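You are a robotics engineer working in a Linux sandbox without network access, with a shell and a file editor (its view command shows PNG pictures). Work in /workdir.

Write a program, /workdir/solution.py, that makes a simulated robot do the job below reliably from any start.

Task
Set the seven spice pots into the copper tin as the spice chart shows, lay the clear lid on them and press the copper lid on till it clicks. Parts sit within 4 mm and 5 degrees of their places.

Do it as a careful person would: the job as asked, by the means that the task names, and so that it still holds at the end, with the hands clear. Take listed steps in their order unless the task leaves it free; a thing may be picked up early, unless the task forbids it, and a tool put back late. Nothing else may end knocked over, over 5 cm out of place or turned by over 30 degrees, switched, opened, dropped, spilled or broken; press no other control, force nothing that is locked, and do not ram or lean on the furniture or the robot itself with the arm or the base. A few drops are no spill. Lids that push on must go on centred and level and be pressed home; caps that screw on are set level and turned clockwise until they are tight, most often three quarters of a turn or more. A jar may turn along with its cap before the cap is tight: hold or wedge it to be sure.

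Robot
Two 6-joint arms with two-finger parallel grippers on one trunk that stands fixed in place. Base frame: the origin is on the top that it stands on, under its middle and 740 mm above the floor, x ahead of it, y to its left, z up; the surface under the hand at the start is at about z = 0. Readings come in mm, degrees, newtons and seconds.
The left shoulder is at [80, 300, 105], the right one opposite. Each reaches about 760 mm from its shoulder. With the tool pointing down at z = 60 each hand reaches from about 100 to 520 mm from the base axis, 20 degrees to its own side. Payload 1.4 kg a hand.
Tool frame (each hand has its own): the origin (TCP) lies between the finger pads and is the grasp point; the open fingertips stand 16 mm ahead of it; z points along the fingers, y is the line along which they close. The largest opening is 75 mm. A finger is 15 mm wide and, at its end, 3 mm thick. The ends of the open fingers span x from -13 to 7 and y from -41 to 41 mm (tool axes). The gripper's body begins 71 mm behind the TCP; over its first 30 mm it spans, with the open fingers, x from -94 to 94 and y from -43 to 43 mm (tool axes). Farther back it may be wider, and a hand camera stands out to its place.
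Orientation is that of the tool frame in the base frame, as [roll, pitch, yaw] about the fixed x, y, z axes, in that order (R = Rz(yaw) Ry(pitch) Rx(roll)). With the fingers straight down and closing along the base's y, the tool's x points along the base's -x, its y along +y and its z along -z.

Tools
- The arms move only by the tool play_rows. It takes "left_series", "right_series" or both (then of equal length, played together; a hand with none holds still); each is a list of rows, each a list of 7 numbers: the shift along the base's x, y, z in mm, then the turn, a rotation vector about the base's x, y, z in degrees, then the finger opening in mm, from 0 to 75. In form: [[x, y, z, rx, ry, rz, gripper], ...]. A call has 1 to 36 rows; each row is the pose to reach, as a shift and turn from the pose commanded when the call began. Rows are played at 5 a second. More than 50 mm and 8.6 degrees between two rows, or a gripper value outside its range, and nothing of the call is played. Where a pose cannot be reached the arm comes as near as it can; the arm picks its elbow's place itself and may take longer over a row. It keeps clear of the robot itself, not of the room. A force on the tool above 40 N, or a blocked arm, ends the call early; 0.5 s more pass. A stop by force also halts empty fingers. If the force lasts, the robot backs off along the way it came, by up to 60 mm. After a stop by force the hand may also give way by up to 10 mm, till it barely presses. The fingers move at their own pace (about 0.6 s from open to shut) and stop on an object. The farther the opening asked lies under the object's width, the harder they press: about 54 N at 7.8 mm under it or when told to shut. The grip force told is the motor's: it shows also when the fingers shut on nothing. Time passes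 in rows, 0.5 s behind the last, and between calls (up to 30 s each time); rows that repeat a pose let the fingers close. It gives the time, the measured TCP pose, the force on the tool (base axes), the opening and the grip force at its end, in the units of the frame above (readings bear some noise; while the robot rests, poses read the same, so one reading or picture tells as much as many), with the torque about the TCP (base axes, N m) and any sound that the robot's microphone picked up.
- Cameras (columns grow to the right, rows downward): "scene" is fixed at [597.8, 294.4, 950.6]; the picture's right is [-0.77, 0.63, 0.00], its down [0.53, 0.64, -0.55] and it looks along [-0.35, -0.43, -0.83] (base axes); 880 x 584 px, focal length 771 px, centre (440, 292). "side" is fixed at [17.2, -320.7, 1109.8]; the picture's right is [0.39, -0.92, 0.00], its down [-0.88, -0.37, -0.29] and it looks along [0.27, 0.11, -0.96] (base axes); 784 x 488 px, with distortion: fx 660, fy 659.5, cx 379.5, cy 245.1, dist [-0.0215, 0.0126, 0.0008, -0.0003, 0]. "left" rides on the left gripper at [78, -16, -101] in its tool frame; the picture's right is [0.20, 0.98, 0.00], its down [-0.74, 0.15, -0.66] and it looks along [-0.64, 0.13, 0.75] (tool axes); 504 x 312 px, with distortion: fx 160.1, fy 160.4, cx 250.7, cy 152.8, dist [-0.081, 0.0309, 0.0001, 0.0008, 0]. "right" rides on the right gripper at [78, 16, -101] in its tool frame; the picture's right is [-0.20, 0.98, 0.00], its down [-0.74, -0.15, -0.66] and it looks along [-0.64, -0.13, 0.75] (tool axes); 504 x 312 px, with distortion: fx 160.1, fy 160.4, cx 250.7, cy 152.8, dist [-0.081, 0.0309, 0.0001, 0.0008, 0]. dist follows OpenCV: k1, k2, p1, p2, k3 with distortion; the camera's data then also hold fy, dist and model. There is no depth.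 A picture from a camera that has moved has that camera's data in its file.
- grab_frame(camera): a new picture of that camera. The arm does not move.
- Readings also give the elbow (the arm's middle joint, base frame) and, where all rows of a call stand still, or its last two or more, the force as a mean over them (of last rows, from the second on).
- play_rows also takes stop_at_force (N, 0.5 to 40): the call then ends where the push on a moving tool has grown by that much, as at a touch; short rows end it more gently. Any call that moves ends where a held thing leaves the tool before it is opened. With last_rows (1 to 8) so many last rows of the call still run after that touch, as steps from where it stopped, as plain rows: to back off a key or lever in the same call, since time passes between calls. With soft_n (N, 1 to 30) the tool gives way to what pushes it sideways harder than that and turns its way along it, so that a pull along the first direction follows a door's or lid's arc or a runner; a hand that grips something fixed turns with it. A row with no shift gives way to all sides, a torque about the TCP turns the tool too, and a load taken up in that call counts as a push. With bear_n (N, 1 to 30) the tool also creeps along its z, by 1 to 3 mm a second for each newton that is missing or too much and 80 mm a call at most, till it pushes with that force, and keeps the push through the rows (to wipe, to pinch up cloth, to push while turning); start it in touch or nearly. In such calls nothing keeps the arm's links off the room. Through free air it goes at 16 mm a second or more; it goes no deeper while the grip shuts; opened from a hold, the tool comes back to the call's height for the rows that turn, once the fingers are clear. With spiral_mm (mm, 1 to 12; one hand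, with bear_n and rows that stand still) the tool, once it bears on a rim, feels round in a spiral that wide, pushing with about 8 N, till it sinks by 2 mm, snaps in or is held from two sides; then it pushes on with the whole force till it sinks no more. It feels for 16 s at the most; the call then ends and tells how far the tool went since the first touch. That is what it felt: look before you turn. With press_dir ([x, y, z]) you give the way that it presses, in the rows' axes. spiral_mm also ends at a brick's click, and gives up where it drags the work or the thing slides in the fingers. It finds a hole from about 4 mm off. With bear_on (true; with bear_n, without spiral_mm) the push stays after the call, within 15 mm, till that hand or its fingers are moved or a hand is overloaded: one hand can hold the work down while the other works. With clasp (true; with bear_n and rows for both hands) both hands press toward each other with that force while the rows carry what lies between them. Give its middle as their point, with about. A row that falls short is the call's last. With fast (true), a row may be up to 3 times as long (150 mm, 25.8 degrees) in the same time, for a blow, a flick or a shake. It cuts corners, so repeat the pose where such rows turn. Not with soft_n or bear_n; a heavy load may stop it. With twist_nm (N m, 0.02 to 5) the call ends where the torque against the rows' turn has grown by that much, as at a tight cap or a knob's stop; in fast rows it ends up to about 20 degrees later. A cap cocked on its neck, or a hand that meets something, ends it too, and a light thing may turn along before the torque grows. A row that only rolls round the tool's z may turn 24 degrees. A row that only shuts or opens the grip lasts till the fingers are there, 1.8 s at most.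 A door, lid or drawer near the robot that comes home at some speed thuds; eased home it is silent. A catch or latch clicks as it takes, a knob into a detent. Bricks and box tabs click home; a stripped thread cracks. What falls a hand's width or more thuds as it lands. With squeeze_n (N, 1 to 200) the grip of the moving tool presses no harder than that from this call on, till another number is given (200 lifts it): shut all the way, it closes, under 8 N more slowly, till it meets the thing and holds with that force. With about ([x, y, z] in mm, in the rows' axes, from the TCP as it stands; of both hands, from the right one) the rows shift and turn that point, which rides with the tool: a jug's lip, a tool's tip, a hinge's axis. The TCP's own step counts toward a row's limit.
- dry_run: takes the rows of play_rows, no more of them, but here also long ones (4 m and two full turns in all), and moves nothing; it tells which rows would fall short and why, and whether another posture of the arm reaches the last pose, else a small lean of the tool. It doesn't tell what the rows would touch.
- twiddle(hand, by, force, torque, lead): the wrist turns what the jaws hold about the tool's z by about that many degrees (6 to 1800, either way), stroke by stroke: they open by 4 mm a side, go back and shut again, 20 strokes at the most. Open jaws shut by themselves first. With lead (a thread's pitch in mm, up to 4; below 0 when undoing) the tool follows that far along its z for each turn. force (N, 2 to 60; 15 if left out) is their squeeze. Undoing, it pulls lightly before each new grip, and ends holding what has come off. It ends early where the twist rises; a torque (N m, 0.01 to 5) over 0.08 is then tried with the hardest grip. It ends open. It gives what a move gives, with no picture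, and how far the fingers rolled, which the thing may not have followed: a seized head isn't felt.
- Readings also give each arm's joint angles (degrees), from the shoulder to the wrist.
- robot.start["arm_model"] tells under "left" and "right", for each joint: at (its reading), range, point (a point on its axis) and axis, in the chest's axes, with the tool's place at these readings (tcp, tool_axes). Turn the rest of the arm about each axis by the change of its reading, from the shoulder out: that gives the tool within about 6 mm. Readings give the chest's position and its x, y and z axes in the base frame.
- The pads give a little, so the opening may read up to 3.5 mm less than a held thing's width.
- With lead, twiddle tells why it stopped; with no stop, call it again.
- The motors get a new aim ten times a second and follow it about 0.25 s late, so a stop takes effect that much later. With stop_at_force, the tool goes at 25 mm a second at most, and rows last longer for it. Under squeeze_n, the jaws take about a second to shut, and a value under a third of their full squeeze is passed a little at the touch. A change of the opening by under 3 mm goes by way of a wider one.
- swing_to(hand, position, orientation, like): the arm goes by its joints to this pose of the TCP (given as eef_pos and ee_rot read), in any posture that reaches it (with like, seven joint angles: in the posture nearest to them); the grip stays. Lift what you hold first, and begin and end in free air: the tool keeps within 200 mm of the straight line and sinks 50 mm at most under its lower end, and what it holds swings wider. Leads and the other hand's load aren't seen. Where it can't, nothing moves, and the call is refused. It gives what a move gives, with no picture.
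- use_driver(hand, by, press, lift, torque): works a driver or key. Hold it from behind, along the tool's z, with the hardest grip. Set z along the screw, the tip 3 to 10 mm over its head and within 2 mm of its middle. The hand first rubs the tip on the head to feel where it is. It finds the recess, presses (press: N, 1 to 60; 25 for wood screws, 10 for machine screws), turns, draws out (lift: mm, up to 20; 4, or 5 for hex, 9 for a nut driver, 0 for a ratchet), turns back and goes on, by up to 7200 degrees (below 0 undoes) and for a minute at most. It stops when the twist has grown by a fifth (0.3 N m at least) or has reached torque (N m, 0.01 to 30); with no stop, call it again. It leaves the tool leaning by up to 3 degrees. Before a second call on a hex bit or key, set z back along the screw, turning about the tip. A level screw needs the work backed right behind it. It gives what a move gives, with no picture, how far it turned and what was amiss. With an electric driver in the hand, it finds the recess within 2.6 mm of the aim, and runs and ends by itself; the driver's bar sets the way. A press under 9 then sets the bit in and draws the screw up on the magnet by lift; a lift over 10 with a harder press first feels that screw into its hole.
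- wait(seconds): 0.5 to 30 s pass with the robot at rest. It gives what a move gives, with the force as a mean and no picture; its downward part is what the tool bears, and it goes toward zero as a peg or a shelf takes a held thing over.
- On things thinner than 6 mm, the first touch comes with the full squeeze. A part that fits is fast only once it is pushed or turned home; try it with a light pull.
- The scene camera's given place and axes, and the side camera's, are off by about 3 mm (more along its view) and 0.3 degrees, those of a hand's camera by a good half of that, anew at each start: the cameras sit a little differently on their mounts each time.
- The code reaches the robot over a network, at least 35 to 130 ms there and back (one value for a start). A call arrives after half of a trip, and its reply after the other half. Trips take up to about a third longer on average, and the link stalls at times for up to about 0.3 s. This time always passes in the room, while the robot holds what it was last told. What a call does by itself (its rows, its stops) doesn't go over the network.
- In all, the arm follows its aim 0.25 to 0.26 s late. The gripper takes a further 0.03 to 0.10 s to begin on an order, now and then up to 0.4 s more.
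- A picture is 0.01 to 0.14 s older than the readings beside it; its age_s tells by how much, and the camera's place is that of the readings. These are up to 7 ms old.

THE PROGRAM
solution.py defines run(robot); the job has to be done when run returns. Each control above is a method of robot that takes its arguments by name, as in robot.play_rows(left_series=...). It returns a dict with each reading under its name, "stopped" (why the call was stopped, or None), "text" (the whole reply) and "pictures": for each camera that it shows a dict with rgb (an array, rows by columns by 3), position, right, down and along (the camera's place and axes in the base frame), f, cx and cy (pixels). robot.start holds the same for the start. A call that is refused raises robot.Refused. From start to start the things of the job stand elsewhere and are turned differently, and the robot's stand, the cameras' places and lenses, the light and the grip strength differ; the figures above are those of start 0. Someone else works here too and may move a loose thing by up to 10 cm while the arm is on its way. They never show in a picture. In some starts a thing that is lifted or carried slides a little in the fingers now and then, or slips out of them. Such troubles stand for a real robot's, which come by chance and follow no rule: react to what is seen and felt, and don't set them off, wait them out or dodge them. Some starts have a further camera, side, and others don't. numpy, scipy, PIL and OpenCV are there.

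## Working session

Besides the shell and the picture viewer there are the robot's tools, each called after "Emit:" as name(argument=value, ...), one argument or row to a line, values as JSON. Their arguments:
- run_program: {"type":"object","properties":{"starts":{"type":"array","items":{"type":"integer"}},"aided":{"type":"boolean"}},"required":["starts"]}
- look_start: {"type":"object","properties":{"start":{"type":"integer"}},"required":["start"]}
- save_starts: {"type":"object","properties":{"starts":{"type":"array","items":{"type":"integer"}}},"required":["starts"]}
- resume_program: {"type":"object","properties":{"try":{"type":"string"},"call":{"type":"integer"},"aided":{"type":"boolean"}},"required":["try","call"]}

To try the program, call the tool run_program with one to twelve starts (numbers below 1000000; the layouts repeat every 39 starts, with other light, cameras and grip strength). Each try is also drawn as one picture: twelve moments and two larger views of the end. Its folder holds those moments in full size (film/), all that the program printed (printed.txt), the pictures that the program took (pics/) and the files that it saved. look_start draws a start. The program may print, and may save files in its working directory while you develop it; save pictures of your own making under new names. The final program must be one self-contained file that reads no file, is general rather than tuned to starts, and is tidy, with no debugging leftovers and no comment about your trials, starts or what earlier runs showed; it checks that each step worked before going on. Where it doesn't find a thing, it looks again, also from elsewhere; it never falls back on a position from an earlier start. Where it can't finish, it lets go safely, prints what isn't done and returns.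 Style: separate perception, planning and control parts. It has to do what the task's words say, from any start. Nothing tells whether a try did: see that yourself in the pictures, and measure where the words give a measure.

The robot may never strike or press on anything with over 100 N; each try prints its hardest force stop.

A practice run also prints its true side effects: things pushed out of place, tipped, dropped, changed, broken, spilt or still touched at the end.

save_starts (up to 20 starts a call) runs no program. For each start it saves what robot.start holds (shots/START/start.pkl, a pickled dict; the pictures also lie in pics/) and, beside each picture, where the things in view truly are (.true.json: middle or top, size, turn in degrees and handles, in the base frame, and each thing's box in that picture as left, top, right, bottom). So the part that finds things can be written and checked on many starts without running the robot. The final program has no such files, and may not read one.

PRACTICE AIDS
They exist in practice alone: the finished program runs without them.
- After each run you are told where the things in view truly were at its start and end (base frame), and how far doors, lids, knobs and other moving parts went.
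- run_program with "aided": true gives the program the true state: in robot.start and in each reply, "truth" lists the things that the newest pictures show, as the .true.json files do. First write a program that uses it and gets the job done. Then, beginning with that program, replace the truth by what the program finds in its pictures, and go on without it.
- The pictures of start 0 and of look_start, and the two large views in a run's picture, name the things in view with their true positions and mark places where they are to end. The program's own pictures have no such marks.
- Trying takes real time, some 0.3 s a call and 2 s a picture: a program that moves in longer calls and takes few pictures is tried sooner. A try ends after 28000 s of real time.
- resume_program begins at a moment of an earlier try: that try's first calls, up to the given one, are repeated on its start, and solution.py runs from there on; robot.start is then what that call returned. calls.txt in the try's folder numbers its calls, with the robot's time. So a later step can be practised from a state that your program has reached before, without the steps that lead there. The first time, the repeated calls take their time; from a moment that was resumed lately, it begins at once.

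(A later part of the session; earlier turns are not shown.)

View /workdir/pics/c.png

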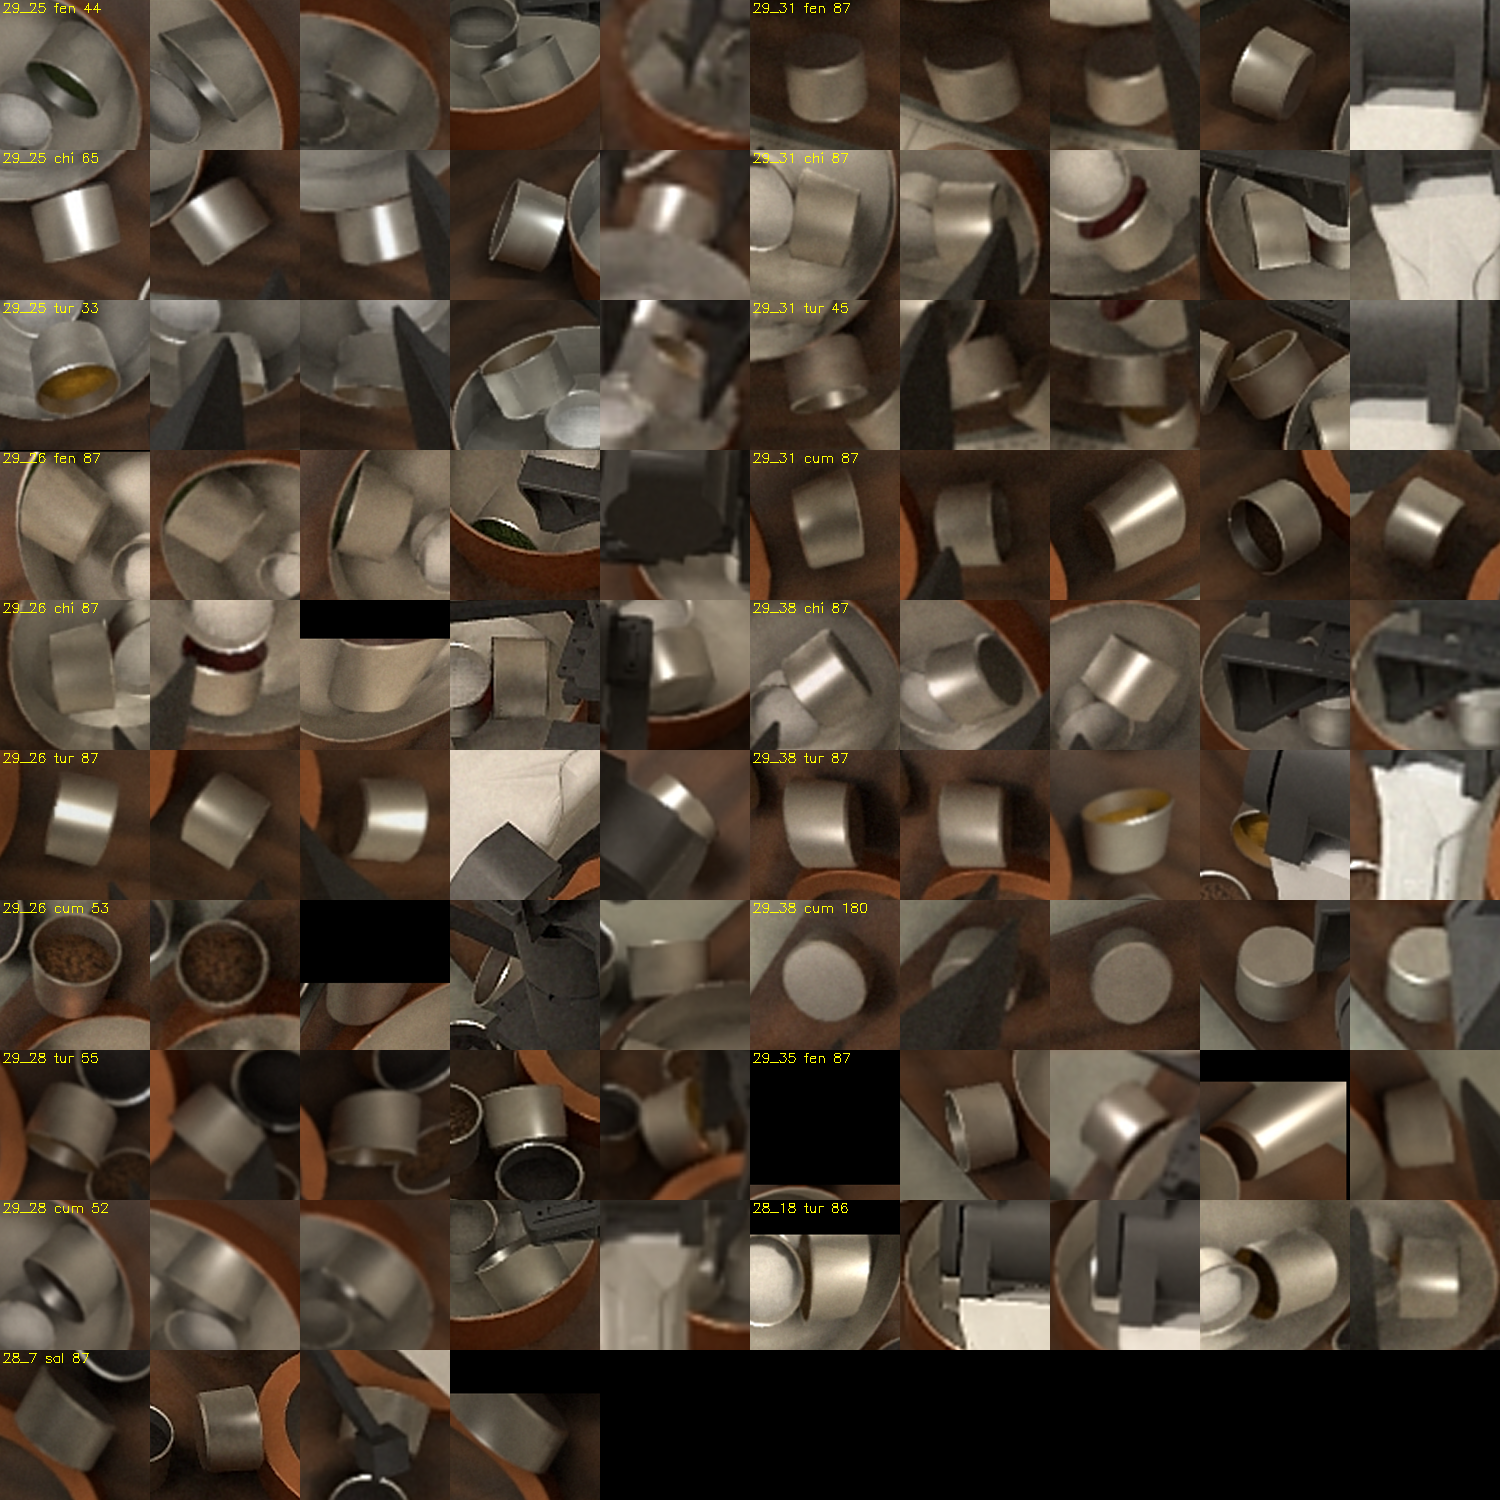

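```bash
cd /workdir/dev; wc -l p?.py; cat p0.py
```

```text
  292 p0.py
  634 p1.py
  431 p2.py
   85 p3.py
  358 p4.py
 1800 total
"""Fill the masala dabba: seven pots as on the chart, the clear lid, the copper lid.

Every part is round and of known size, so its rim gives its pose in a picture. One Kalman
filter holds the poses of the parts together with the errors of the arms and the cameras,
and the hands are steered by that estimate.

Lengths are in mm and angles in radians, unless a name or a docstring says degrees. Poses are
4 x 4 matrices. A part's frame lies in the middle of its top rim, z up. The hand frame is the
tool frame turned over: z points from the fingertips to the wrist, x away from the camera.
"""
from dataclasses import dataclass

import cv2
import numpy as np
from scipy import ndimage
from scipy.spatial.transform import Rotation

# ======================================================================================
# The job
# ======================================================================================

RIDGE, FALL, RISE = 0, 1, -1  # how the brightness runs, going outward across a contour
RED, BLUE = 0, 2


@dataclass(frozen=True)
class Shape:
    radius: float
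    hole: float  # radius inside which one can see through
    height: float  # from the foot to the top rim
    knob: float  # height of the knob over the top rim
    channel: int  # colour channel in which the contours show best
    contours: tuple  # (radius, depth under the top rim, kind)
    swatch: tuple  # (inner radius, outer radius, depth) of the patch that shows the colour


POT_SHAPE = Shape(27.8, 0.0, 36.0, 0.0, BLUE, ((27.2, 1.0, RIDGE),), (2.0, 13.0, 4.0))
TIN_SHAPE = Shape(90.0, 88.5, 46.0, 0.0, BLUE, ((90.0, 0.0, FALL),), (83.0, 86.0, 0.0))
CLEAR_SHAPE = Shape(85.5, 80.0, 4.0, 13.0, BLUE, ((79.8, 0.5, RISE), (85.4, 0.5, FALL)),
                    (82.0, 83.0, 0.0))
COPPER_SHAPE = Shape(93.5, 74.0, 26.5, 16.5, RED, ((73.8, 0.0, RISE), (93.5, 0.3, FALL)),
                     (80.0, 88.0, 0.0))
KNOB_RADIUS = 11.0

TIN, CLEAR_LID, COPPER_LID = "tin", "clear lid", "copper lid"

# The spice chart: the pots in the order of its steps, each with its bearing from the middle
# of the tin (degrees from straight ahead, to the left). Salt stands in the middle.
CHART = {"salt": None, "fennel": -90, "chilli": -30, "turmeric": 30,
         "cumin": 90, "dry mango": 150, "mustard": -150}
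RING_RADIUS = 58.2

SHAPES = {TIN: TIN_SHAPE, COPPER_LID: COPPER_SHAPE, CLEAR_LID: CLEAR_SHAPE,
          **{name: POT_SHAPE for name in CHART}}

# Colours as (log red/green, log green/blue, log green): mean and spread.
COLOURS = {
    "salt": ((0.055, 0.095, 5.10), (0.04, 0.05, 0.30)),
    "fennel": ((-0.11, 0.68, 4.50), (0.06, 0.12, 0.35)),
    "chilli": ((0.98, 0.18, 3.70), (0.12, 0.07, 0.40)),
    "turmeric": ((0.36, 1.20, 4.80), (0.06, 0.14, 0.35)),
    "cumin": ((0.32, 0.36, 3.80), (0.06, 0.07, 0.38)),
    "dry mango": ((0.17, 0.325, 4.90), (0.04, 0.05, 0.30)),
    "mustard": ((0.11, 0.09, 3.60), (0.05, 0.06, 0.33)),
    TIN: ((0.07, 0.13, 4.80), (0.06, 0.07, 0.50)),
    CLEAR_LID: ((0.07, 0.13, 5.00), (0.07, 0.08, 0.45)),
    COPPER_LID: ((0.55, 0.50, 4.45), (0.10, 0.12, 0.45)),
}

PALE = "salt"  # as bright as the steel around it, so its rim shows only faintly

BOARD_TOP = 10.0
BOARD_EDGE_BAND = (100.0, 180.0)  # x within which a pot may stand across the board's near edge
TIN_FLOOR = 4.0
WORK_AREA = ((60.0, 580.0), (-700.0, 640.0))
SPARE_AREA = ((180.0, 460.0), (-390.0, 200.0))  # surely on the board
CHART_FOOT_X, CHART_LEAN = 510.0, 0.5  # the chart leans back from this line, mm per mm
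SIDES = {"right": -1, "left": 1}

# ======================================================================================
# Geometry
# ======================================================================================


def pose(position=(0, 0, 0), rotation=None):
    result = np.tile(np.eye(4), (*np.shape(position)[:-1], 1, 1))
    result[..., :3, 3] = position
    if rotation is not None:
        result[..., :3, :3] = rotation
    return result


def turn(vectors):
    matrices = Rotation.from_rotvec(np.reshape(vectors, (-1, 3))).as_matrix()
    return matrices.reshape(*np.shape(vectors), 3)


def turn_between(start, end):
    """Rotation vector that takes one pose's axes to the other's."""
    change = end[..., :3, :3] @ np.swapaxes(start[..., :3, :3], -1, -2)
    return Rotation.from_matrix(change).as_rotvec()


def twist_between(start, end):
    return np.r_[end[:3, 3] - start[:3, 3], turn_between(start, end)]


def facing(heading, lean=0.0):
    """Axes that face along a heading, their -z leaning forward (both in degrees)."""
    return turn([0, 0, np.radians(heading)]) @ turn([0, -np.radians(lean), 0])


def nudged(frames, twists):
    """Poses shifted, and turned about their own origins, by 6-vectors."""
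    return pose(frames[..., :3, 3] + twists[..., :3], turn(twists[..., 3:]) @ frames[..., :3, :3])


def raised(frames, height):
    result = np.array(frames)
    result[..., 2, 3] += height
    return result


def transform(frames, points):
    return points @ np.swapaxes(frames[..., :3, :3], -1, -2) + frames[..., None, :3, 3]


def unit(vectors):
    return vectors / np.linalg.norm(vectors, axis=-1, keepdims=True)


def skew(vectors):
    return np.cross(np.eye(3), vectors[..., None, :])


def wrap(angle):
    return (angle + np.pi) % (2 * np.pi) - np.pi


def spokes(count):
    angles = np.arange(count) * 2 * np.pi / count
    return np.stack([np.cos(angles), np.sin(angles), np.zeros(count)], 1)


def rim_frame(states):
    """Frames of round parts from their states (x, y, z, tilt toward x, tilt toward y)."""
    states = np.asarray(states, float)
    return pose(states[..., :3], turn(states[..., [4, 3, 3]] * [-1, 1, 0]))


def rim_state(frame):
    axis = frame[:3, 2]
    sine = np.linalg.norm(axis[:2]) + 1e-12
    return np.r_[frame[:3, 3], axis[:2] / sine * np.arctan2(sine, axis[2])]


def tilt_degrees(frame):
    return np.degrees(np.arccos(np.clip(frame[2, 2], -1, 1)))


def level_gap(a, b):
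    """Distance between two poses, seen from above."""
    return np.linalg.norm(a[:2, 3] - b[:2, 3])


# ======================================================================================
# The robot's build
# ======================================================================================

TOOL_TO_HAND = np.diag([-1.0, 1.0, -1.0])
JOINTS = [0, 1, 3, 4, 5, 6]  # the third of the seven reported joints is fixed
WIDE_OPEN = 75.0
FINGERTIP = np.array([-2.0, 0.0, -16.0])  # middle of the fingers' ends
FINGER_BACK = -7.0
FINGER_SECTIONS = np.array([(-16, 3.5, 2.5), (12, 28, 7.5), (52, 70, 26), (66, 94, 26)], float)
# Edges of the right hand's open fingers that its camera sees against the background.
FINGER_OUTLINE = np.array([
    ((-7, 40.3, -11), (-7, 44.0, 10)), ((-7, 45.2, 14), (-7, 59.3, 48)),
    ((0, 59.0, 64.8), (25, 59.0, 64.8)), ((56, 40.4, 38), (8, 37.1, -10)),
    ((-7, -43.5, 9), (-7, -39.8, -11)), ((-7, -53.2, 34), (-7, -44.8, 14)),
    ((8, -36.8, -10), (56, -40.7, 38))])
PALM = np.array([(x, y, z) for x in (-8, 43, 94) for y in (-50, 0, 50) for z in (62, 100)], float)
CAMERA_BOX = np.array([(x, y, z) for x in (-96, -68) for y in (-30, 0, 30) for z in (86, 118)],
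                      float)


def mirrored(side, points):
    """Points of the right hand, carried over to the hand on this side."""
    return points * [1, -SIDES[side], 1]


def finger_points(opening, heights, sign):
    """Corners of one finger's cross-sections. FINGER_SECTIONS holds (z, front x, thickness)."""
    levels, fronts, thicknesses = FINGER_SECTIONS.T
    return np.array([(x, sign * (opening / 2 + y), z) for z in heights
                     for x in (FINGER_BACK, np.interp(z, levels, fronts))
                     for y in (0, np.interp(z, levels, thicknesses))])


class Kinematics:
    """One arm: a turntable, three parallel hinges, a side hinge and a roll."""

    UPRIGHT = np.radians([0, 0, 90, 90, 90, 0])
    MOTOR_OFFSET, MOTOR_RADIUS = 62.0, 40.0  # the side hinge's motor stands out from the wrist

    def __init__(self, start, side):
        model = start["arm_model"][side]
        chest = np.array(start["chest position"])
        self.limits = np.radians(model["range"])[JOINTS]
        self._angles = np.radians(model["at"])[JOINTS]
        self._points = np.array(model["point"])[JOINTS] + chest
        self._axes = unit(np.array(model["axis"])[JOINTS])
        self._tcp = np.array(model["tcp"]) + chest
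        tcp, axes, points = self.forward(self.UPRIGHT)
        wrist = points[5] + axes[5] * ((points[4] - points[5]) @ axes[5])
        self.base = points[0, :2]
        self._wrist = wrist - tcp
        self._signs = np.sign([axes[0, 2], axes[4, 0], axes[5, 2]])
        chain = np.array([p[0] - self.base[0] + 1j * p[2] for p in (*points[1:4], wrist)])
        self._shoulder = chain[0]
        self._links = np.diff(chain)

    def forward(self, angles):
        """The TCP's position, the joints' axes and a point on each."""
        turns = np.moveaxis(turn(self._axes * (angles - self._angles)[..., None]), -3, 0)
        rotation, shift, axes, points = np.eye(3) + np.zeros_like(turns[0]), 0.0, [], []
        for axis, point, change in zip(self._axes, self._points, turns):
            axes.append(rotation @ axis)
            points.append(rotation @ point + shift)
            rotation = rotation @ change
            shift = points[-1] - rotation @ point
        return rotation @ self._tcp + shift, np.stack(axes, -2), np.stack(points, -2)

    def inverse(self, hands):
        """For hand poses: the joint angles, the degrees of room to their limits, and the places
        of the shoulder, the elbow and the wrist's motor."""
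        rotations = hands[..., :3, :3]
        wrist = hands[..., :3, 3] + rotations @ self._wrist
        outward = (wrist[..., 0] - self.base[0]) + 1j * (wrist[..., 1] - self.base[1])
        azimuth = np.angle(outward)
        cos, sin = np.cos(azimuth), np.sin(azimuth)
        ahead = cos[..., None] * rotations[..., 0, :] + sin[..., None] * rotations[..., 1, :]
        across = cos[..., None] * rotations[..., 1, :] - sin[..., None] * rotations[..., 0, :]
        pitch = np.arctan2(ahead[..., 2], rotations[..., 2, 2])
        sway = -np.arcsin(np.clip(across[..., 2], -1, 1))
        roll = np.arctan2(across[..., 0], across[..., 1])
        upper, fore, last = self._links
        wrist = np.abs(outward) + 1j * wrist[..., 2] - self._shoulder
        reach = wrist - last * np.exp(-1j * pitch)
        cosine = (np.abs(reach) ** 2 - abs(upper) ** 2 - abs(fore) ** 2) / (2 * abs(upper * fore))
        bend = np.arccos(np.clip(cosine, -1, 1))
        rise = np.angle(reach) + np.angle(abs(upper) + abs(fore) * np.exp(1j * bend))
        shoulder = np.angle(upper) - rise
        elbow = bend - np.angle(upper / fore)
        angles = self.UPRIGHT + np.stack(
            [self._signs[0] * azimuth, shoulder, elbow, pitch - shoulder - elbow,
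             self._signs[1] * sway, self._signs[2] * roll], -1)
        room = np.minimum(angles - self.limits[:, 0], self.limits[:, 1] - angles).min(-1)
        room = np.minimum(np.degrees(room), (np.degrees(bend) - 15) / 2)
        places = self._shoulder + np.array([0 * wrist, abs(upper) * np.exp(1j * rise),
                                            wrist + self.MOTOR_OFFSET * np.exp(-1j * pitch)])
        return angles, room, np.stack(
            [self.base[0] + cos * places.real, self.base[1] + sin * places.real, places.imag], -1)

    def eased(self, hands):
        """The poses, leaning forward where the last hinge would come near its end."""
        angles = self.inverse(hands)[0]
        excess = np.maximum(angles[:, 3:4] - self.limits[3, 1] + 0.1, 0)
        axes = self.forward(angles)[1][:, 3]
        return nudged(hands, np.c_[0 * axes, -excess * axes])


class Readings:
    """The newest reply of the robot that holds readings."""

    def __init__(self, reply):
        self.reply = reply

    def hand(self, side):
        tool = Rotation.from_euler("xyz", self.reply[side + "_ee_rot"], degrees=True)
        return pose(self.reply[side + "_eef_pos"], tool.as_matrix() @ TOOL_TO_HAND)

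    def angles(self, side):
        return np.radians(self.reply[side + "_joint angles"])[JOINTS]

    def opening(self, side):
        return self.reply[side + "_gripper_width"]

    def force(self, side):
        return np.array(self.reply[side + "_ft_force"])
```

```bash
cd /workdir/dev; sed -n 1,420p p1.py
```

```text
# ======================================================================================
# Perception: rims in one picture
# ======================================================================================


class View:
    """A picture with its lens. Points are given together with the camera's pose."""

    def __init__(self, picture):
        self.rgb = picture["rgb"].astype(np.float32)
        axes = np.stack([picture[key] for key in ("right", "down", "along")], 1)
        self.nominal = pose(picture["position"], Rotation.from_matrix(axes).as_matrix())
        self.focal = np.array([picture["f"], picture.get("fy", picture["f"])])
        self.centre = np.array([picture["cx"], picture["cy"]]) - 0.5
        self.distortion = picture.get("dist", np.zeros(5))
        self.free = np.zeros(self.rgb.shape[:2], np.float32)
        self.free[3:-3, 3:-3] = 1
        self.plain = {c: np.ascontiguousarray(self.rgb[..., c]) for c in (RED, BLUE)}
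        self.smooth = {c: np.log(cv2.GaussianBlur(layer, (0, 0), 0.7) + 12)
                       for c, layer in self.plain.items()}

    def project(self, camera, points):
        local = (points - camera[:3, 3]) @ camera[:3, :3]
        depth = np.maximum(local[..., 2], 0.35 * np.hypot(local[..., 0], local[..., 1]) + 1e-6)
        x, y = local[..., 0] / depth, local[..., 1] / depth
        k1, k2, p1, p2, k3 = self.distortion
        r2 = x * x + y * y
        gain = 1 + r2 * (k1 + r2 * (k2 + r2 * k3)) + 2 * (p1 * y + p2 * x)
        return np.stack([x * gain + p2 * r2, y * gain + p1 * r2], -1) * self.focal + self.centre

    def hide(self, camera, corners):
        """Mark what a convex body covers as unusable."""
        hull = cv2.convexHull(self.project(camera, corners).round().astype(np.int32))
        cv2.fillConvexPoly(self.free, hull, 0)
        cv2.polylines(self.free, [hull], True, 0, 7)

    @staticmethod
    def sample(image, pixels):
        grid = pixels.reshape(-1, pixels.shape[-2], 2).astype(np.float32)
        values = cv2.remap(image, grid, None, cv2.INTER_LINEAR, borderMode=cv2.BORDER_REPLICATE)
        return values.reshape(pixels.shape[:-1] + image.shape[2:])

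    def shows(self, pixels):
        return self.sample(self.free, pixels) > 0.99

    def edge_offsets(self, channel, pixels, normals, kinds, reach, faint=False):
        """How far along each normal the contour lies (px), and whether it is there at all."""
        step, border = 0.25, 12
        offsets = np.arange(-reach / step - border, reach / step + border + 1) * step
        profiles = self.sample(self.plain[channel],
                               pixels[:, None] + offsets[:, None] * normals[:, None])
        slope = ndimage.gaussian_filter1d(profiles, 3, axis=1, order=1) / step
        crest = -np.gradient(slope, step, axis=1)
        line = np.hypot(crest, 0.6 * slope) if faint else np.hypot(crest.clip(0), 0.4 * slope)
        response = np.where(kinds[:, None] == RIDGE, line, -kinds[:, None] * slope)
        best = response[:, border:-border].argmax(1) + border
        before, peak, after = (response[np.arange(len(best)), best + k] for k in (-1, 0, 1))
        threshold = (0.7 if faint else 1.0) * (1.0 + 0.015 * profiles.mean(1))
        found = (peak > np.maximum(before, after)) & (peak > threshold)
        fraction = (after - before) / np.maximum(2 * (2 * peak - before - after), 1e-6)
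        return offsets[best] + step * np.clip(fraction, -1, 1), found


def unobstructed(points, eye, blockers):
    """Which points can be seen from the eye past the given (shape, frame) parts."""
    clear = np.ones(len(points), bool)
    margin = 2.5
    for shape, frame in blockers:
        inverse = np.linalg.inv(frame)
        local, origin = transform(inverse, points), transform(inverse, eye[None])
        slopes = (origin - local)[:, :2] / np.maximum((origin - local)[:, 2:], 1)
        radii = np.array([
            np.linalg.norm(local[:, :2] + slopes * np.maximum(level - local[:, 2:], 0), axis=1)
            for level in (0, -shape.height / 2, -shape.height)])
        blocked = (radii.min(0) < shape.radius + margin) & (
            (radii[0] > shape.hole - margin) | (radii.max(0) > shape.radius - margin))
        clear &= ~(blocked & (local[:, 2] < -4))
    return clear


def robust_step(jacobian, offsets, scale, prior_information, prior_offset):
    """Least squares that discounts outliers; gives the step and the samples' weights."""
    step = np.zeros(jacobian.shape[1])
    for _ in range(6):
        weights = 1 / (1 + ((offsets - jacobian @ step) / scale) ** 2)
        step = np.linalg.solve(jacobian.T @ (jacobian * weights[:, None]) + prior_information,
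                               jacobian.T @ (weights * offsets) + prior_information @ prior_offset)
    return step, weights


@dataclass
class Sighting:
    state: np.ndarray  # the best fit
    measured: np.ndarray  # what the picture alone says
    noise: np.ndarray  # covariance of that
    support: float  # share of the visible contour that was found
    visible: float  # share of the contour that is in view


class RimFinder:
    """Finds one part's rim in a view."""

    STEPS = np.diag([0.05, 0.05, 0.05, 1e-3, 1e-3])
    RIM_INFORMATION = 50.0  # of a whole rim, in 1/px^2: errors along a rim go together

    def __init__(self, view, camera, name, blockers=()):
        self.view, self.camera, self.name, self.blockers = view, camera, name, blockers
        self.shape, self.faint = SHAPES[name], name == PALE
        count = 48 if self.shape is POT_SHAPE else 120 // len(self.shape.contours)
        self.outward = np.tile(spokes(count), (len(self.shape.contours), 1))
        radii, depths, self.kinds = np.repeat(self.shape.contours, count, axis=0).T
        self.points = self.outward * radii[:, None] - np.outer(depths, [0, 0, 1])

    def pixels(self, states, points):
        return self.view.project(self.camera, transform(rim_frame(states), points))

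    def outline(self, state):
        """The contour's pixels, their outward normals and which of them are in view."""
        pixels, ahead, out = self.pixels(state, np.stack([
            self.points, self.points + 0.1 * np.cross([0, 0, 1], self.outward),
            self.points + 0.1 * self.outward]))
        normals = unit((ahead - pixels)[:, ::-1] * [1, -1] + 1e-12)
        normals *= np.sign(((out - pixels) * normals).sum(1))[:, None]
        clear = unobstructed(transform(rim_frame(state), self.points), self.camera[:3, 3],
                             self.blockers)
        return pixels, normals, self.view.shows(pixels) & clear

    def in_view(self, state):
        """Share of the rim that should show; none when seen at too flat an angle."""
        if unit(self.camera[:3, 3] - state[:3]) @ rim_frame(state)[:3, 2] < 0.36:
            return 0.0
        return self.outline(state)[2].mean()

    def pixel_size(self, state):
        return np.linalg.norm(self.camera[:3, 3] - state[:3]) / self.view.focal[0]

    def has_colour(self, state, shaded=False, tolerance=22.0):
        """Whether the colour tells this part from the others or, if shaded, at least fits it."""
        inner, outer, depth = self.shape.swatch
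        patch = np.vstack([spokes(16) * r for r in np.linspace(inner, outer, 4)]) - [0, 0, depth]
        pixels = self.pixels(state, patch)
        usable = self.view.shows(pixels) & unobstructed(
            transform(rim_frame(state), patch), self.camera[:3, 3], self.blockers)
        if usable.sum() < 6:
            return False
        samples = self.view.sample(self.view.rgb, pixels)[usable]
        red, green, blue = np.log(np.median(samples, 0) + 10)
        colour = np.array([red - green, green - blue, green])
        if shaded:
            mean, spread = COLOURS[self.name]
            return (((colour - mean) / spread * [0.8, 0.7, 0.4]) ** 2).sum() < tolerance
        misfit = {name: (((colour - mean) / spread) ** 2).sum()
                  for name, (mean, spread) in COLOURS.items() if SHAPES[name] is self.shape}
        return misfit[self.name] < tolerance and min(misfit, key=misfit.get) == self.name

    def candidates(self, height):
        """States at which the picture, laid flat at that height, shows a ring of this size."""
        cell = 1.5 if self.shape is POT_SHAPE else 2.5
        x, y = np.meshgrid(*(np.arange(low - 90, high + 90, cell) for low, high in WORK_AREA))
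        pixels = self.view.project(self.camera, np.stack([x, y, np.full_like(x, height)], -1))
        flat = self.view.sample(self.view.smooth[self.shape.channel], pixels)
        along_y, along_x = np.gradient(flat)
        gradient = (along_x + 1j * along_y) * self.view.shows(pixels)
        grain = gradient ** 2 / (np.abs(gradient) ** 2 + (0.02 * cell) ** 2)
        span = np.arange(-int(self.shape.radius / cell) - 3, int(self.shape.radius / cell) + 4)
        around = (span[None] + 1j * span[:, None]) * cell
        band = sum(np.exp(-0.5 * ((np.abs(around) - contour[0]) / cell) ** 2)
                   for contour in self.shape.contours)
        kernel = band / band.sum() * np.exp(2j * np.angle(around))
        score = sum(cv2.filter2D(part(grain).astype(np.float32), -1, np.float32(part(kernel)))
                    for part in (np.real, np.imag))
        (near, far), (right, left) = WORK_AREA
        peaks = ((score == ndimage.maximum_filter(score, 15)) & (score > 0.17)
                 & (x > near) & (x < far) & (y > right) & (y < left))
        centres = np.c_[x[peaks], y[peaks]][np.argsort(-score[peaks])[:25]]
        return [np.r_[centre, height, 0, 0] for centre in centres]

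    def fit(self, guess, covariance):
        """The rim near a guess, or None if it is not there."""
        prior = np.linalg.inv(covariance)
        nearest = self._refine(guess, guess, prior)
        if nearest and nearest.support > 0.9:
            return nearest
        searched = self._refine(self._search(guess, covariance), guess, prior)
        better = searched and (not nearest or searched.support > nearest.support + 0.03)
        return searched if better else nearest

    def _refine(self, state, guess, prior):
        """Draw a state onto the contour points around it."""
        worth = self.RIM_INFORMATION * (0.12 if self.faint else 1.0) / len(self.points)
        for reach in (3.0, 2.0, 1.5):
            pixels, normals, visible = self.outline(state)
            offsets, found = self.view.edge_offsets(self.shape.channel, pixels, normals,
                                                    self.kinds, reach, self.faint)
            found &= visible
            if found.sum() < 10:
                return None
            moves = self.pixels(state + self.STEPS, self.points) - pixels
            jacobian = ((moves * normals).sum(-1).T / np.diag(self.STEPS))[found]
            step, weights = robust_step(jacobian, offsets[found], 0.35 * reach,
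                                        prior / worth, guess - state)
            residuals = offsets[found] - jacobian @ step
            state = state + step
        support = (np.abs(residuals) < 0.8).sum() / visible.sum()
        if support < 0.55:
            return None
        information = worth * jacobian.T @ (jacobian * weights[:, None])
        noise = np.linalg.inv(information + np.diag([1e-5, 1e-5, 1e-5, 0.1, 0.1]))
        measured = state + noise @ (worth * jacobian.T @ (weights * residuals))
        return Sighting(state, measured, noise, support, visible.mean())

    def _search(self, guess, covariance):
        """Random search, narrowing round by round, for the state that shows the best rim."""
        rng = np.random.default_rng(0)
        root = np.linalg.cholesky(covariance)
        whiten = np.linalg.inv(root)
        some = slice(None, None, 2)
        points, kinds = self.points[some], self.kinds[some]
        image = self.view.smooth[self.shape.channel]
        spread = np.abs(self.pixels(guess + root.T, points) - self.pixels(guess, points))
        count = int(np.clip(80 * np.median(spread.max((0, 2))) ** 2, 200, 4000))
        leaders = guess[None]
        for width, gap in ((1.2, 4.0), (0.5, 3.0), (0.25, 2.5), (0.12, 2.0), (0.06, 2.0)):
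            normals, visible = (a[some] for a in self.outline(leaders[0])[1:])
            states = leaders[rng.integers(len(leaders), size=count)]
            states = np.vstack([leaders, states + width * rng.normal(size=(count, 5)) @ root.T])
            pixels = self.pixels(states, points)
            inner, middle, outer = (self.view.sample(image, pixels + k * gap * normals)
                                    for k in (-1, 0, 1))
            ridge = (np.tanh((middle - inner) / 0.12) + np.tanh((middle - outer) / 0.12)) / 2
            if self.faint:
                ridge = np.maximum(ridge, 0.4 * np.tanh(np.abs(inner - outer) / 0.2))
            response = np.where(kinds == RIDGE, ridge, np.tanh(kinds * (inner - outer) / 0.3))
            score = (response * visible * self.view.shows(pixels)).mean(1)
            score -= 0.006 * (((states - guess) @ whiten.T) ** 2).sum(1)
            leaders = states[np.argsort(-score)[:8]]
            count = max(150, count // 3)
        return leaders[0]


# ======================================================================================
# Perception: the estimate of the whole scene
# ======================================================================================


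class Belief:
    """A Kalman filter over named blocks of numbers."""

    def __init__(self):
        self.mean, self.covariance, self.blocks = np.zeros(0), np.zeros((0, 0)), {}

    def __getitem__(self, key):
        return self.mean[self.blocks[key]].copy()

    def reset(self, key, mean, spread):
        if key not in self.blocks:
            self.blocks[key] = slice(len(self.mean), len(self.mean) + len(spread))
            self.mean = np.pad(self.mean, (0, len(spread)))
            self.covariance = np.pad(self.covariance, (0, len(spread)))
        self.fade(key, 0.0, spread)
        self.mean[self.blocks[key]] = mean

    def loosen(self, key, spread):
        block = self.blocks[key]
        self.covariance[block, block] += np.diag(np.square(spread))

    def fade(self, key, kept, spread):
        """Let a block drift back toward zero with the given spread."""
        block = self.blocks[key]
        self.mean[block] *= kept
        self.covariance[block] *= kept
        self.covariance[:, block] *= kept
        self.loosen(key, np.sqrt(1 - kept ** 2) * np.asarray(spread))

    def select(self, key):
        """The matrix that picks a block out of the whole."""
        return np.eye(len(self.mean))[self.blocks[key]]

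    def spread(self, jacobian):
        return jacobian @ self.covariance @ jacobian.T

    def surprise(self, jacobian, innovation, noise):
        return innovation @ np.linalg.solve(self.spread(jacobian) + noise, innovation)

    def update(self, jacobian, innovation, noise):
        cross = self.covariance @ jacobian.T
        gain = cross @ np.linalg.inv(jacobian @ cross + noise)
        self.mean += gain @ innovation
        self.covariance -= gain @ cross.T
        self.covariance = (self.covariance + self.covariance.T) / 2


class Calibration:
    """Where the hands and cameras truly are, given the readings.

    An arm's error is made of its joints' zero offsets, their play, their sag under the hand's
    weight and the seat of its base. Each camera also sits a little off on its mount.
    """

    OFFSETS = (0.015, 0.015, 0.02, 0.04, 0.03, 0.045)
    PLAY = np.array([0.0012, 0.0012, 0.0018, 0.0035, 0.0045, 0.004])
    SAG = (0.0, 0.005, 0.0, 0.02, 0.035, 0.0)
    BASE = (5.0, 5.0, 4.0, 0.012, 0.015, 0.01)
    HAND_MOUNT = (2.0, 2.0, 2.0, 0.004, 0.004, 0.004)
    SEEN_MOUNT = (0.4, 0.3, 0.4, 0.002, 0.002, 0.002)
    FIXED_MOUNT = (4.0, 4.0, 4.0, 0.006, 0.006, 0.006)

    def __init__(self, belief, readings, arms, pictures):
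        self.belief, self.readings, self.arms = belief, readings, arms
        self._angles = {side: readings.angles(side) for side in SIDES}
        self._seats = {}
        for name in pictures:
            belief.reset((name, "mount"), 0, self.HAND_MOUNT if name in SIDES else self.FIXED_MOUNT)
        for side in SIDES:
            belief.reset((side, "offsets"), 0, self.OFFSETS)
            belief.reset((side, "play"), 0, self.PLAY)
            belief.reset((side, "sag"), self.SAG, np.full(6, 0.012))
            belief.reset((side, "base"), 0, self.BASE)
            self._seat_camera(side, View(pictures[side]))

    def _seat_camera(self, side, view):
        """Learn how a hand's camera sits from the outline of the open fingers in its picture."""
        seat = self._seats[side] = np.linalg.inv(self.readings.hand(side)) @ view.nominal
        ends = FINGER_OUTLINE.copy()
        ends[..., 1] += np.sign(ends[..., 1]) * (self.readings.opening(side) - WIDE_OPEN) / 2
        edges = mirrored(side, np.linspace(ends[:, 0], ends[:, 1], 14, axis=1))
        points = edges.reshape(-1, 3)
        kinds = np.full(len(points), RISE)
        tangents = unit(np.gradient(view.project(seat, edges), axis=1)).reshape(-1, 2)
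        normals = tangents[:, ::-1] * [-1, 1] * SIDES[side]
        prior, twist = np.diag(np.power(self.HAND_MOUNT, -2)), np.zeros(6)
        for reach in (7, 3, 2):
            camera = nudged(seat, twist)
            pixels = view.project(camera, points)
            offsets, found = view.edge_offsets(RED, pixels, normals, kinds, reach)
            moved = [view.project(nudged(camera, step), points) for step in np.eye(6) / 1e3]
            jacobian = 1e3 * ((moved - pixels) * normals).sum(-1).T
            step, weights = robust_step(jacobian[found], offsets[found], 0.3 * reach, prior, -twist)
            twist += step
        if weights.sum() > 0.55 * len(points):
            self.belief.reset((side, "mount"), twist, self.SEEN_MOUNT)

    def _effects(self, side, angles):
        """For each kind of error, the matrix to the twist by which the hand is off its reading."""
        tcp, axes, points = self.arms[side].forward(angles)
        arms = tcp[..., None, :] - points
        joints = np.swapaxes(np.concatenate([np.cross(axes, arms), axes], -1), -1, -2)
        weight_at = (points + 0.25 * axes * (arms * axes).sum(-1, keepdims=True))[..., 5:, :]
        torques = (axes * np.cross(weight_at - points, [0, 0, -1])).sum(-1) / 300
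        base = np.eye(6) + np.zeros_like(joints)
        base[..., :3, 3:] = -skew(arms[..., 0, :])
        return {(side, "offsets"): joints, (side, "play"): joints,
                (side, "sag"): joints * torques[..., None, :], (side, "base"): base}

    def _error(self, side, angles):
        return sum(effect @ self.belief[key] for key, effect in self._effects(side, angles).items())

    def note_motion(self, side):
        """The play in the joints changes as the arm moves."""
        angles = self.readings.angles(side)
        travel = np.linalg.norm(angles - self._angles[side])
        self.belief.fade((side, "play"), 0.93 * np.exp(-travel / 0.6), self.PLAY)
        self._angles[side] = angles

    def note_load_change(self, side):
        self.belief.loosen((side, "play"), 1.5 * self.PLAY)

    def hand(self, side):
        return nudged(self.readings.hand(side), self._error(side, self.readings.angles(side)))

    def reading_for(self, side, hands, rounds=3):
        """The poses that the arm reads when its hand truly has the given ones."""
        readings = hands
        for _ in range(rounds):
            readings = nudged(hands, -self._error(side, self.arms[side].inverse(readings)[0]))
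        return readings

    def camera_in_hand(self, side):
        """A hand camera's pose in the hand frame, and the matrix from the belief to its twist."""
        key = (side, "mount")
        return nudged(self._seats[side], self.belief[key]), self.belief.select(key)

    def camera(self, name, view):
        """A camera's pose in the base frame, and the matrix from the belief to its twist."""
        if name not in SIDES:
            return (nudged(view.nominal, self.belief[name, "mount"]),
                    self.belief.select((name, "mount")))
        hand = self.hand(name)
        local, mount = self.camera_in_hand(name)
        lever = np.eye(6)
        lever[:3, 3:] = -skew(hand[:3, :3] @ local[:3, 3])
        effects = self._effects(name, self.readings.angles(name))
        arm = lever @ sum(effect @ self.belief.select(key) for key, effect in effects.items())
        return hand @ local, arm + np.kron(np.eye(2), hand[:3, :3]) @ mount


def apparent_motion(state, eye):
    """Matrix from a camera's twist to the change that this seems to make in a part's state."""
    tilt = np.linalg.norm(state[3:]) + 1e-9
    toward = state[3:] / tilt
    stretch = tilt / np.tan(tilt)
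    across = toward[::-1] * [-1, 1]
    result = np.zeros((5, 6))
    result[:3, :3] = -np.eye(3)
    result[:3, 3:] = skew(state[:3] - eye)
    result[3:, 3:5] = [[0, -1], [1, 0]] + (stretch - 1) * np.outer(across, toward)
    result[3:, 5] = -tilt * across
    return result


class Scene:
    """The parts as last seen. A held part is kept in the frame of the hand that holds it."""

    CREEP = np.array([0.12, 0.12, 0.02, 2e-4, 2e-4])  # of a standing part between pictures
    SHOVE = np.array([3.0, 3.0, 0.5, 0.004, 0.004])  # of a standing part that was touched
    HELD_CREEP = np.array([0.15, 0.05, 0.15, 0.003, 0.001])
    SLIP = np.array([2.5, 0.5, 2.5, 0.08, 0.02])
    FLAT = np.array([0.3, 0.002, 0.002])  # height and slopes of a part that stands flat
    VIEW_DOUBT = np.array([0, 0, 2.5, 0.02, 0.02])  # what a camera's own error adds to these
    SURPRISE = 24.0
```

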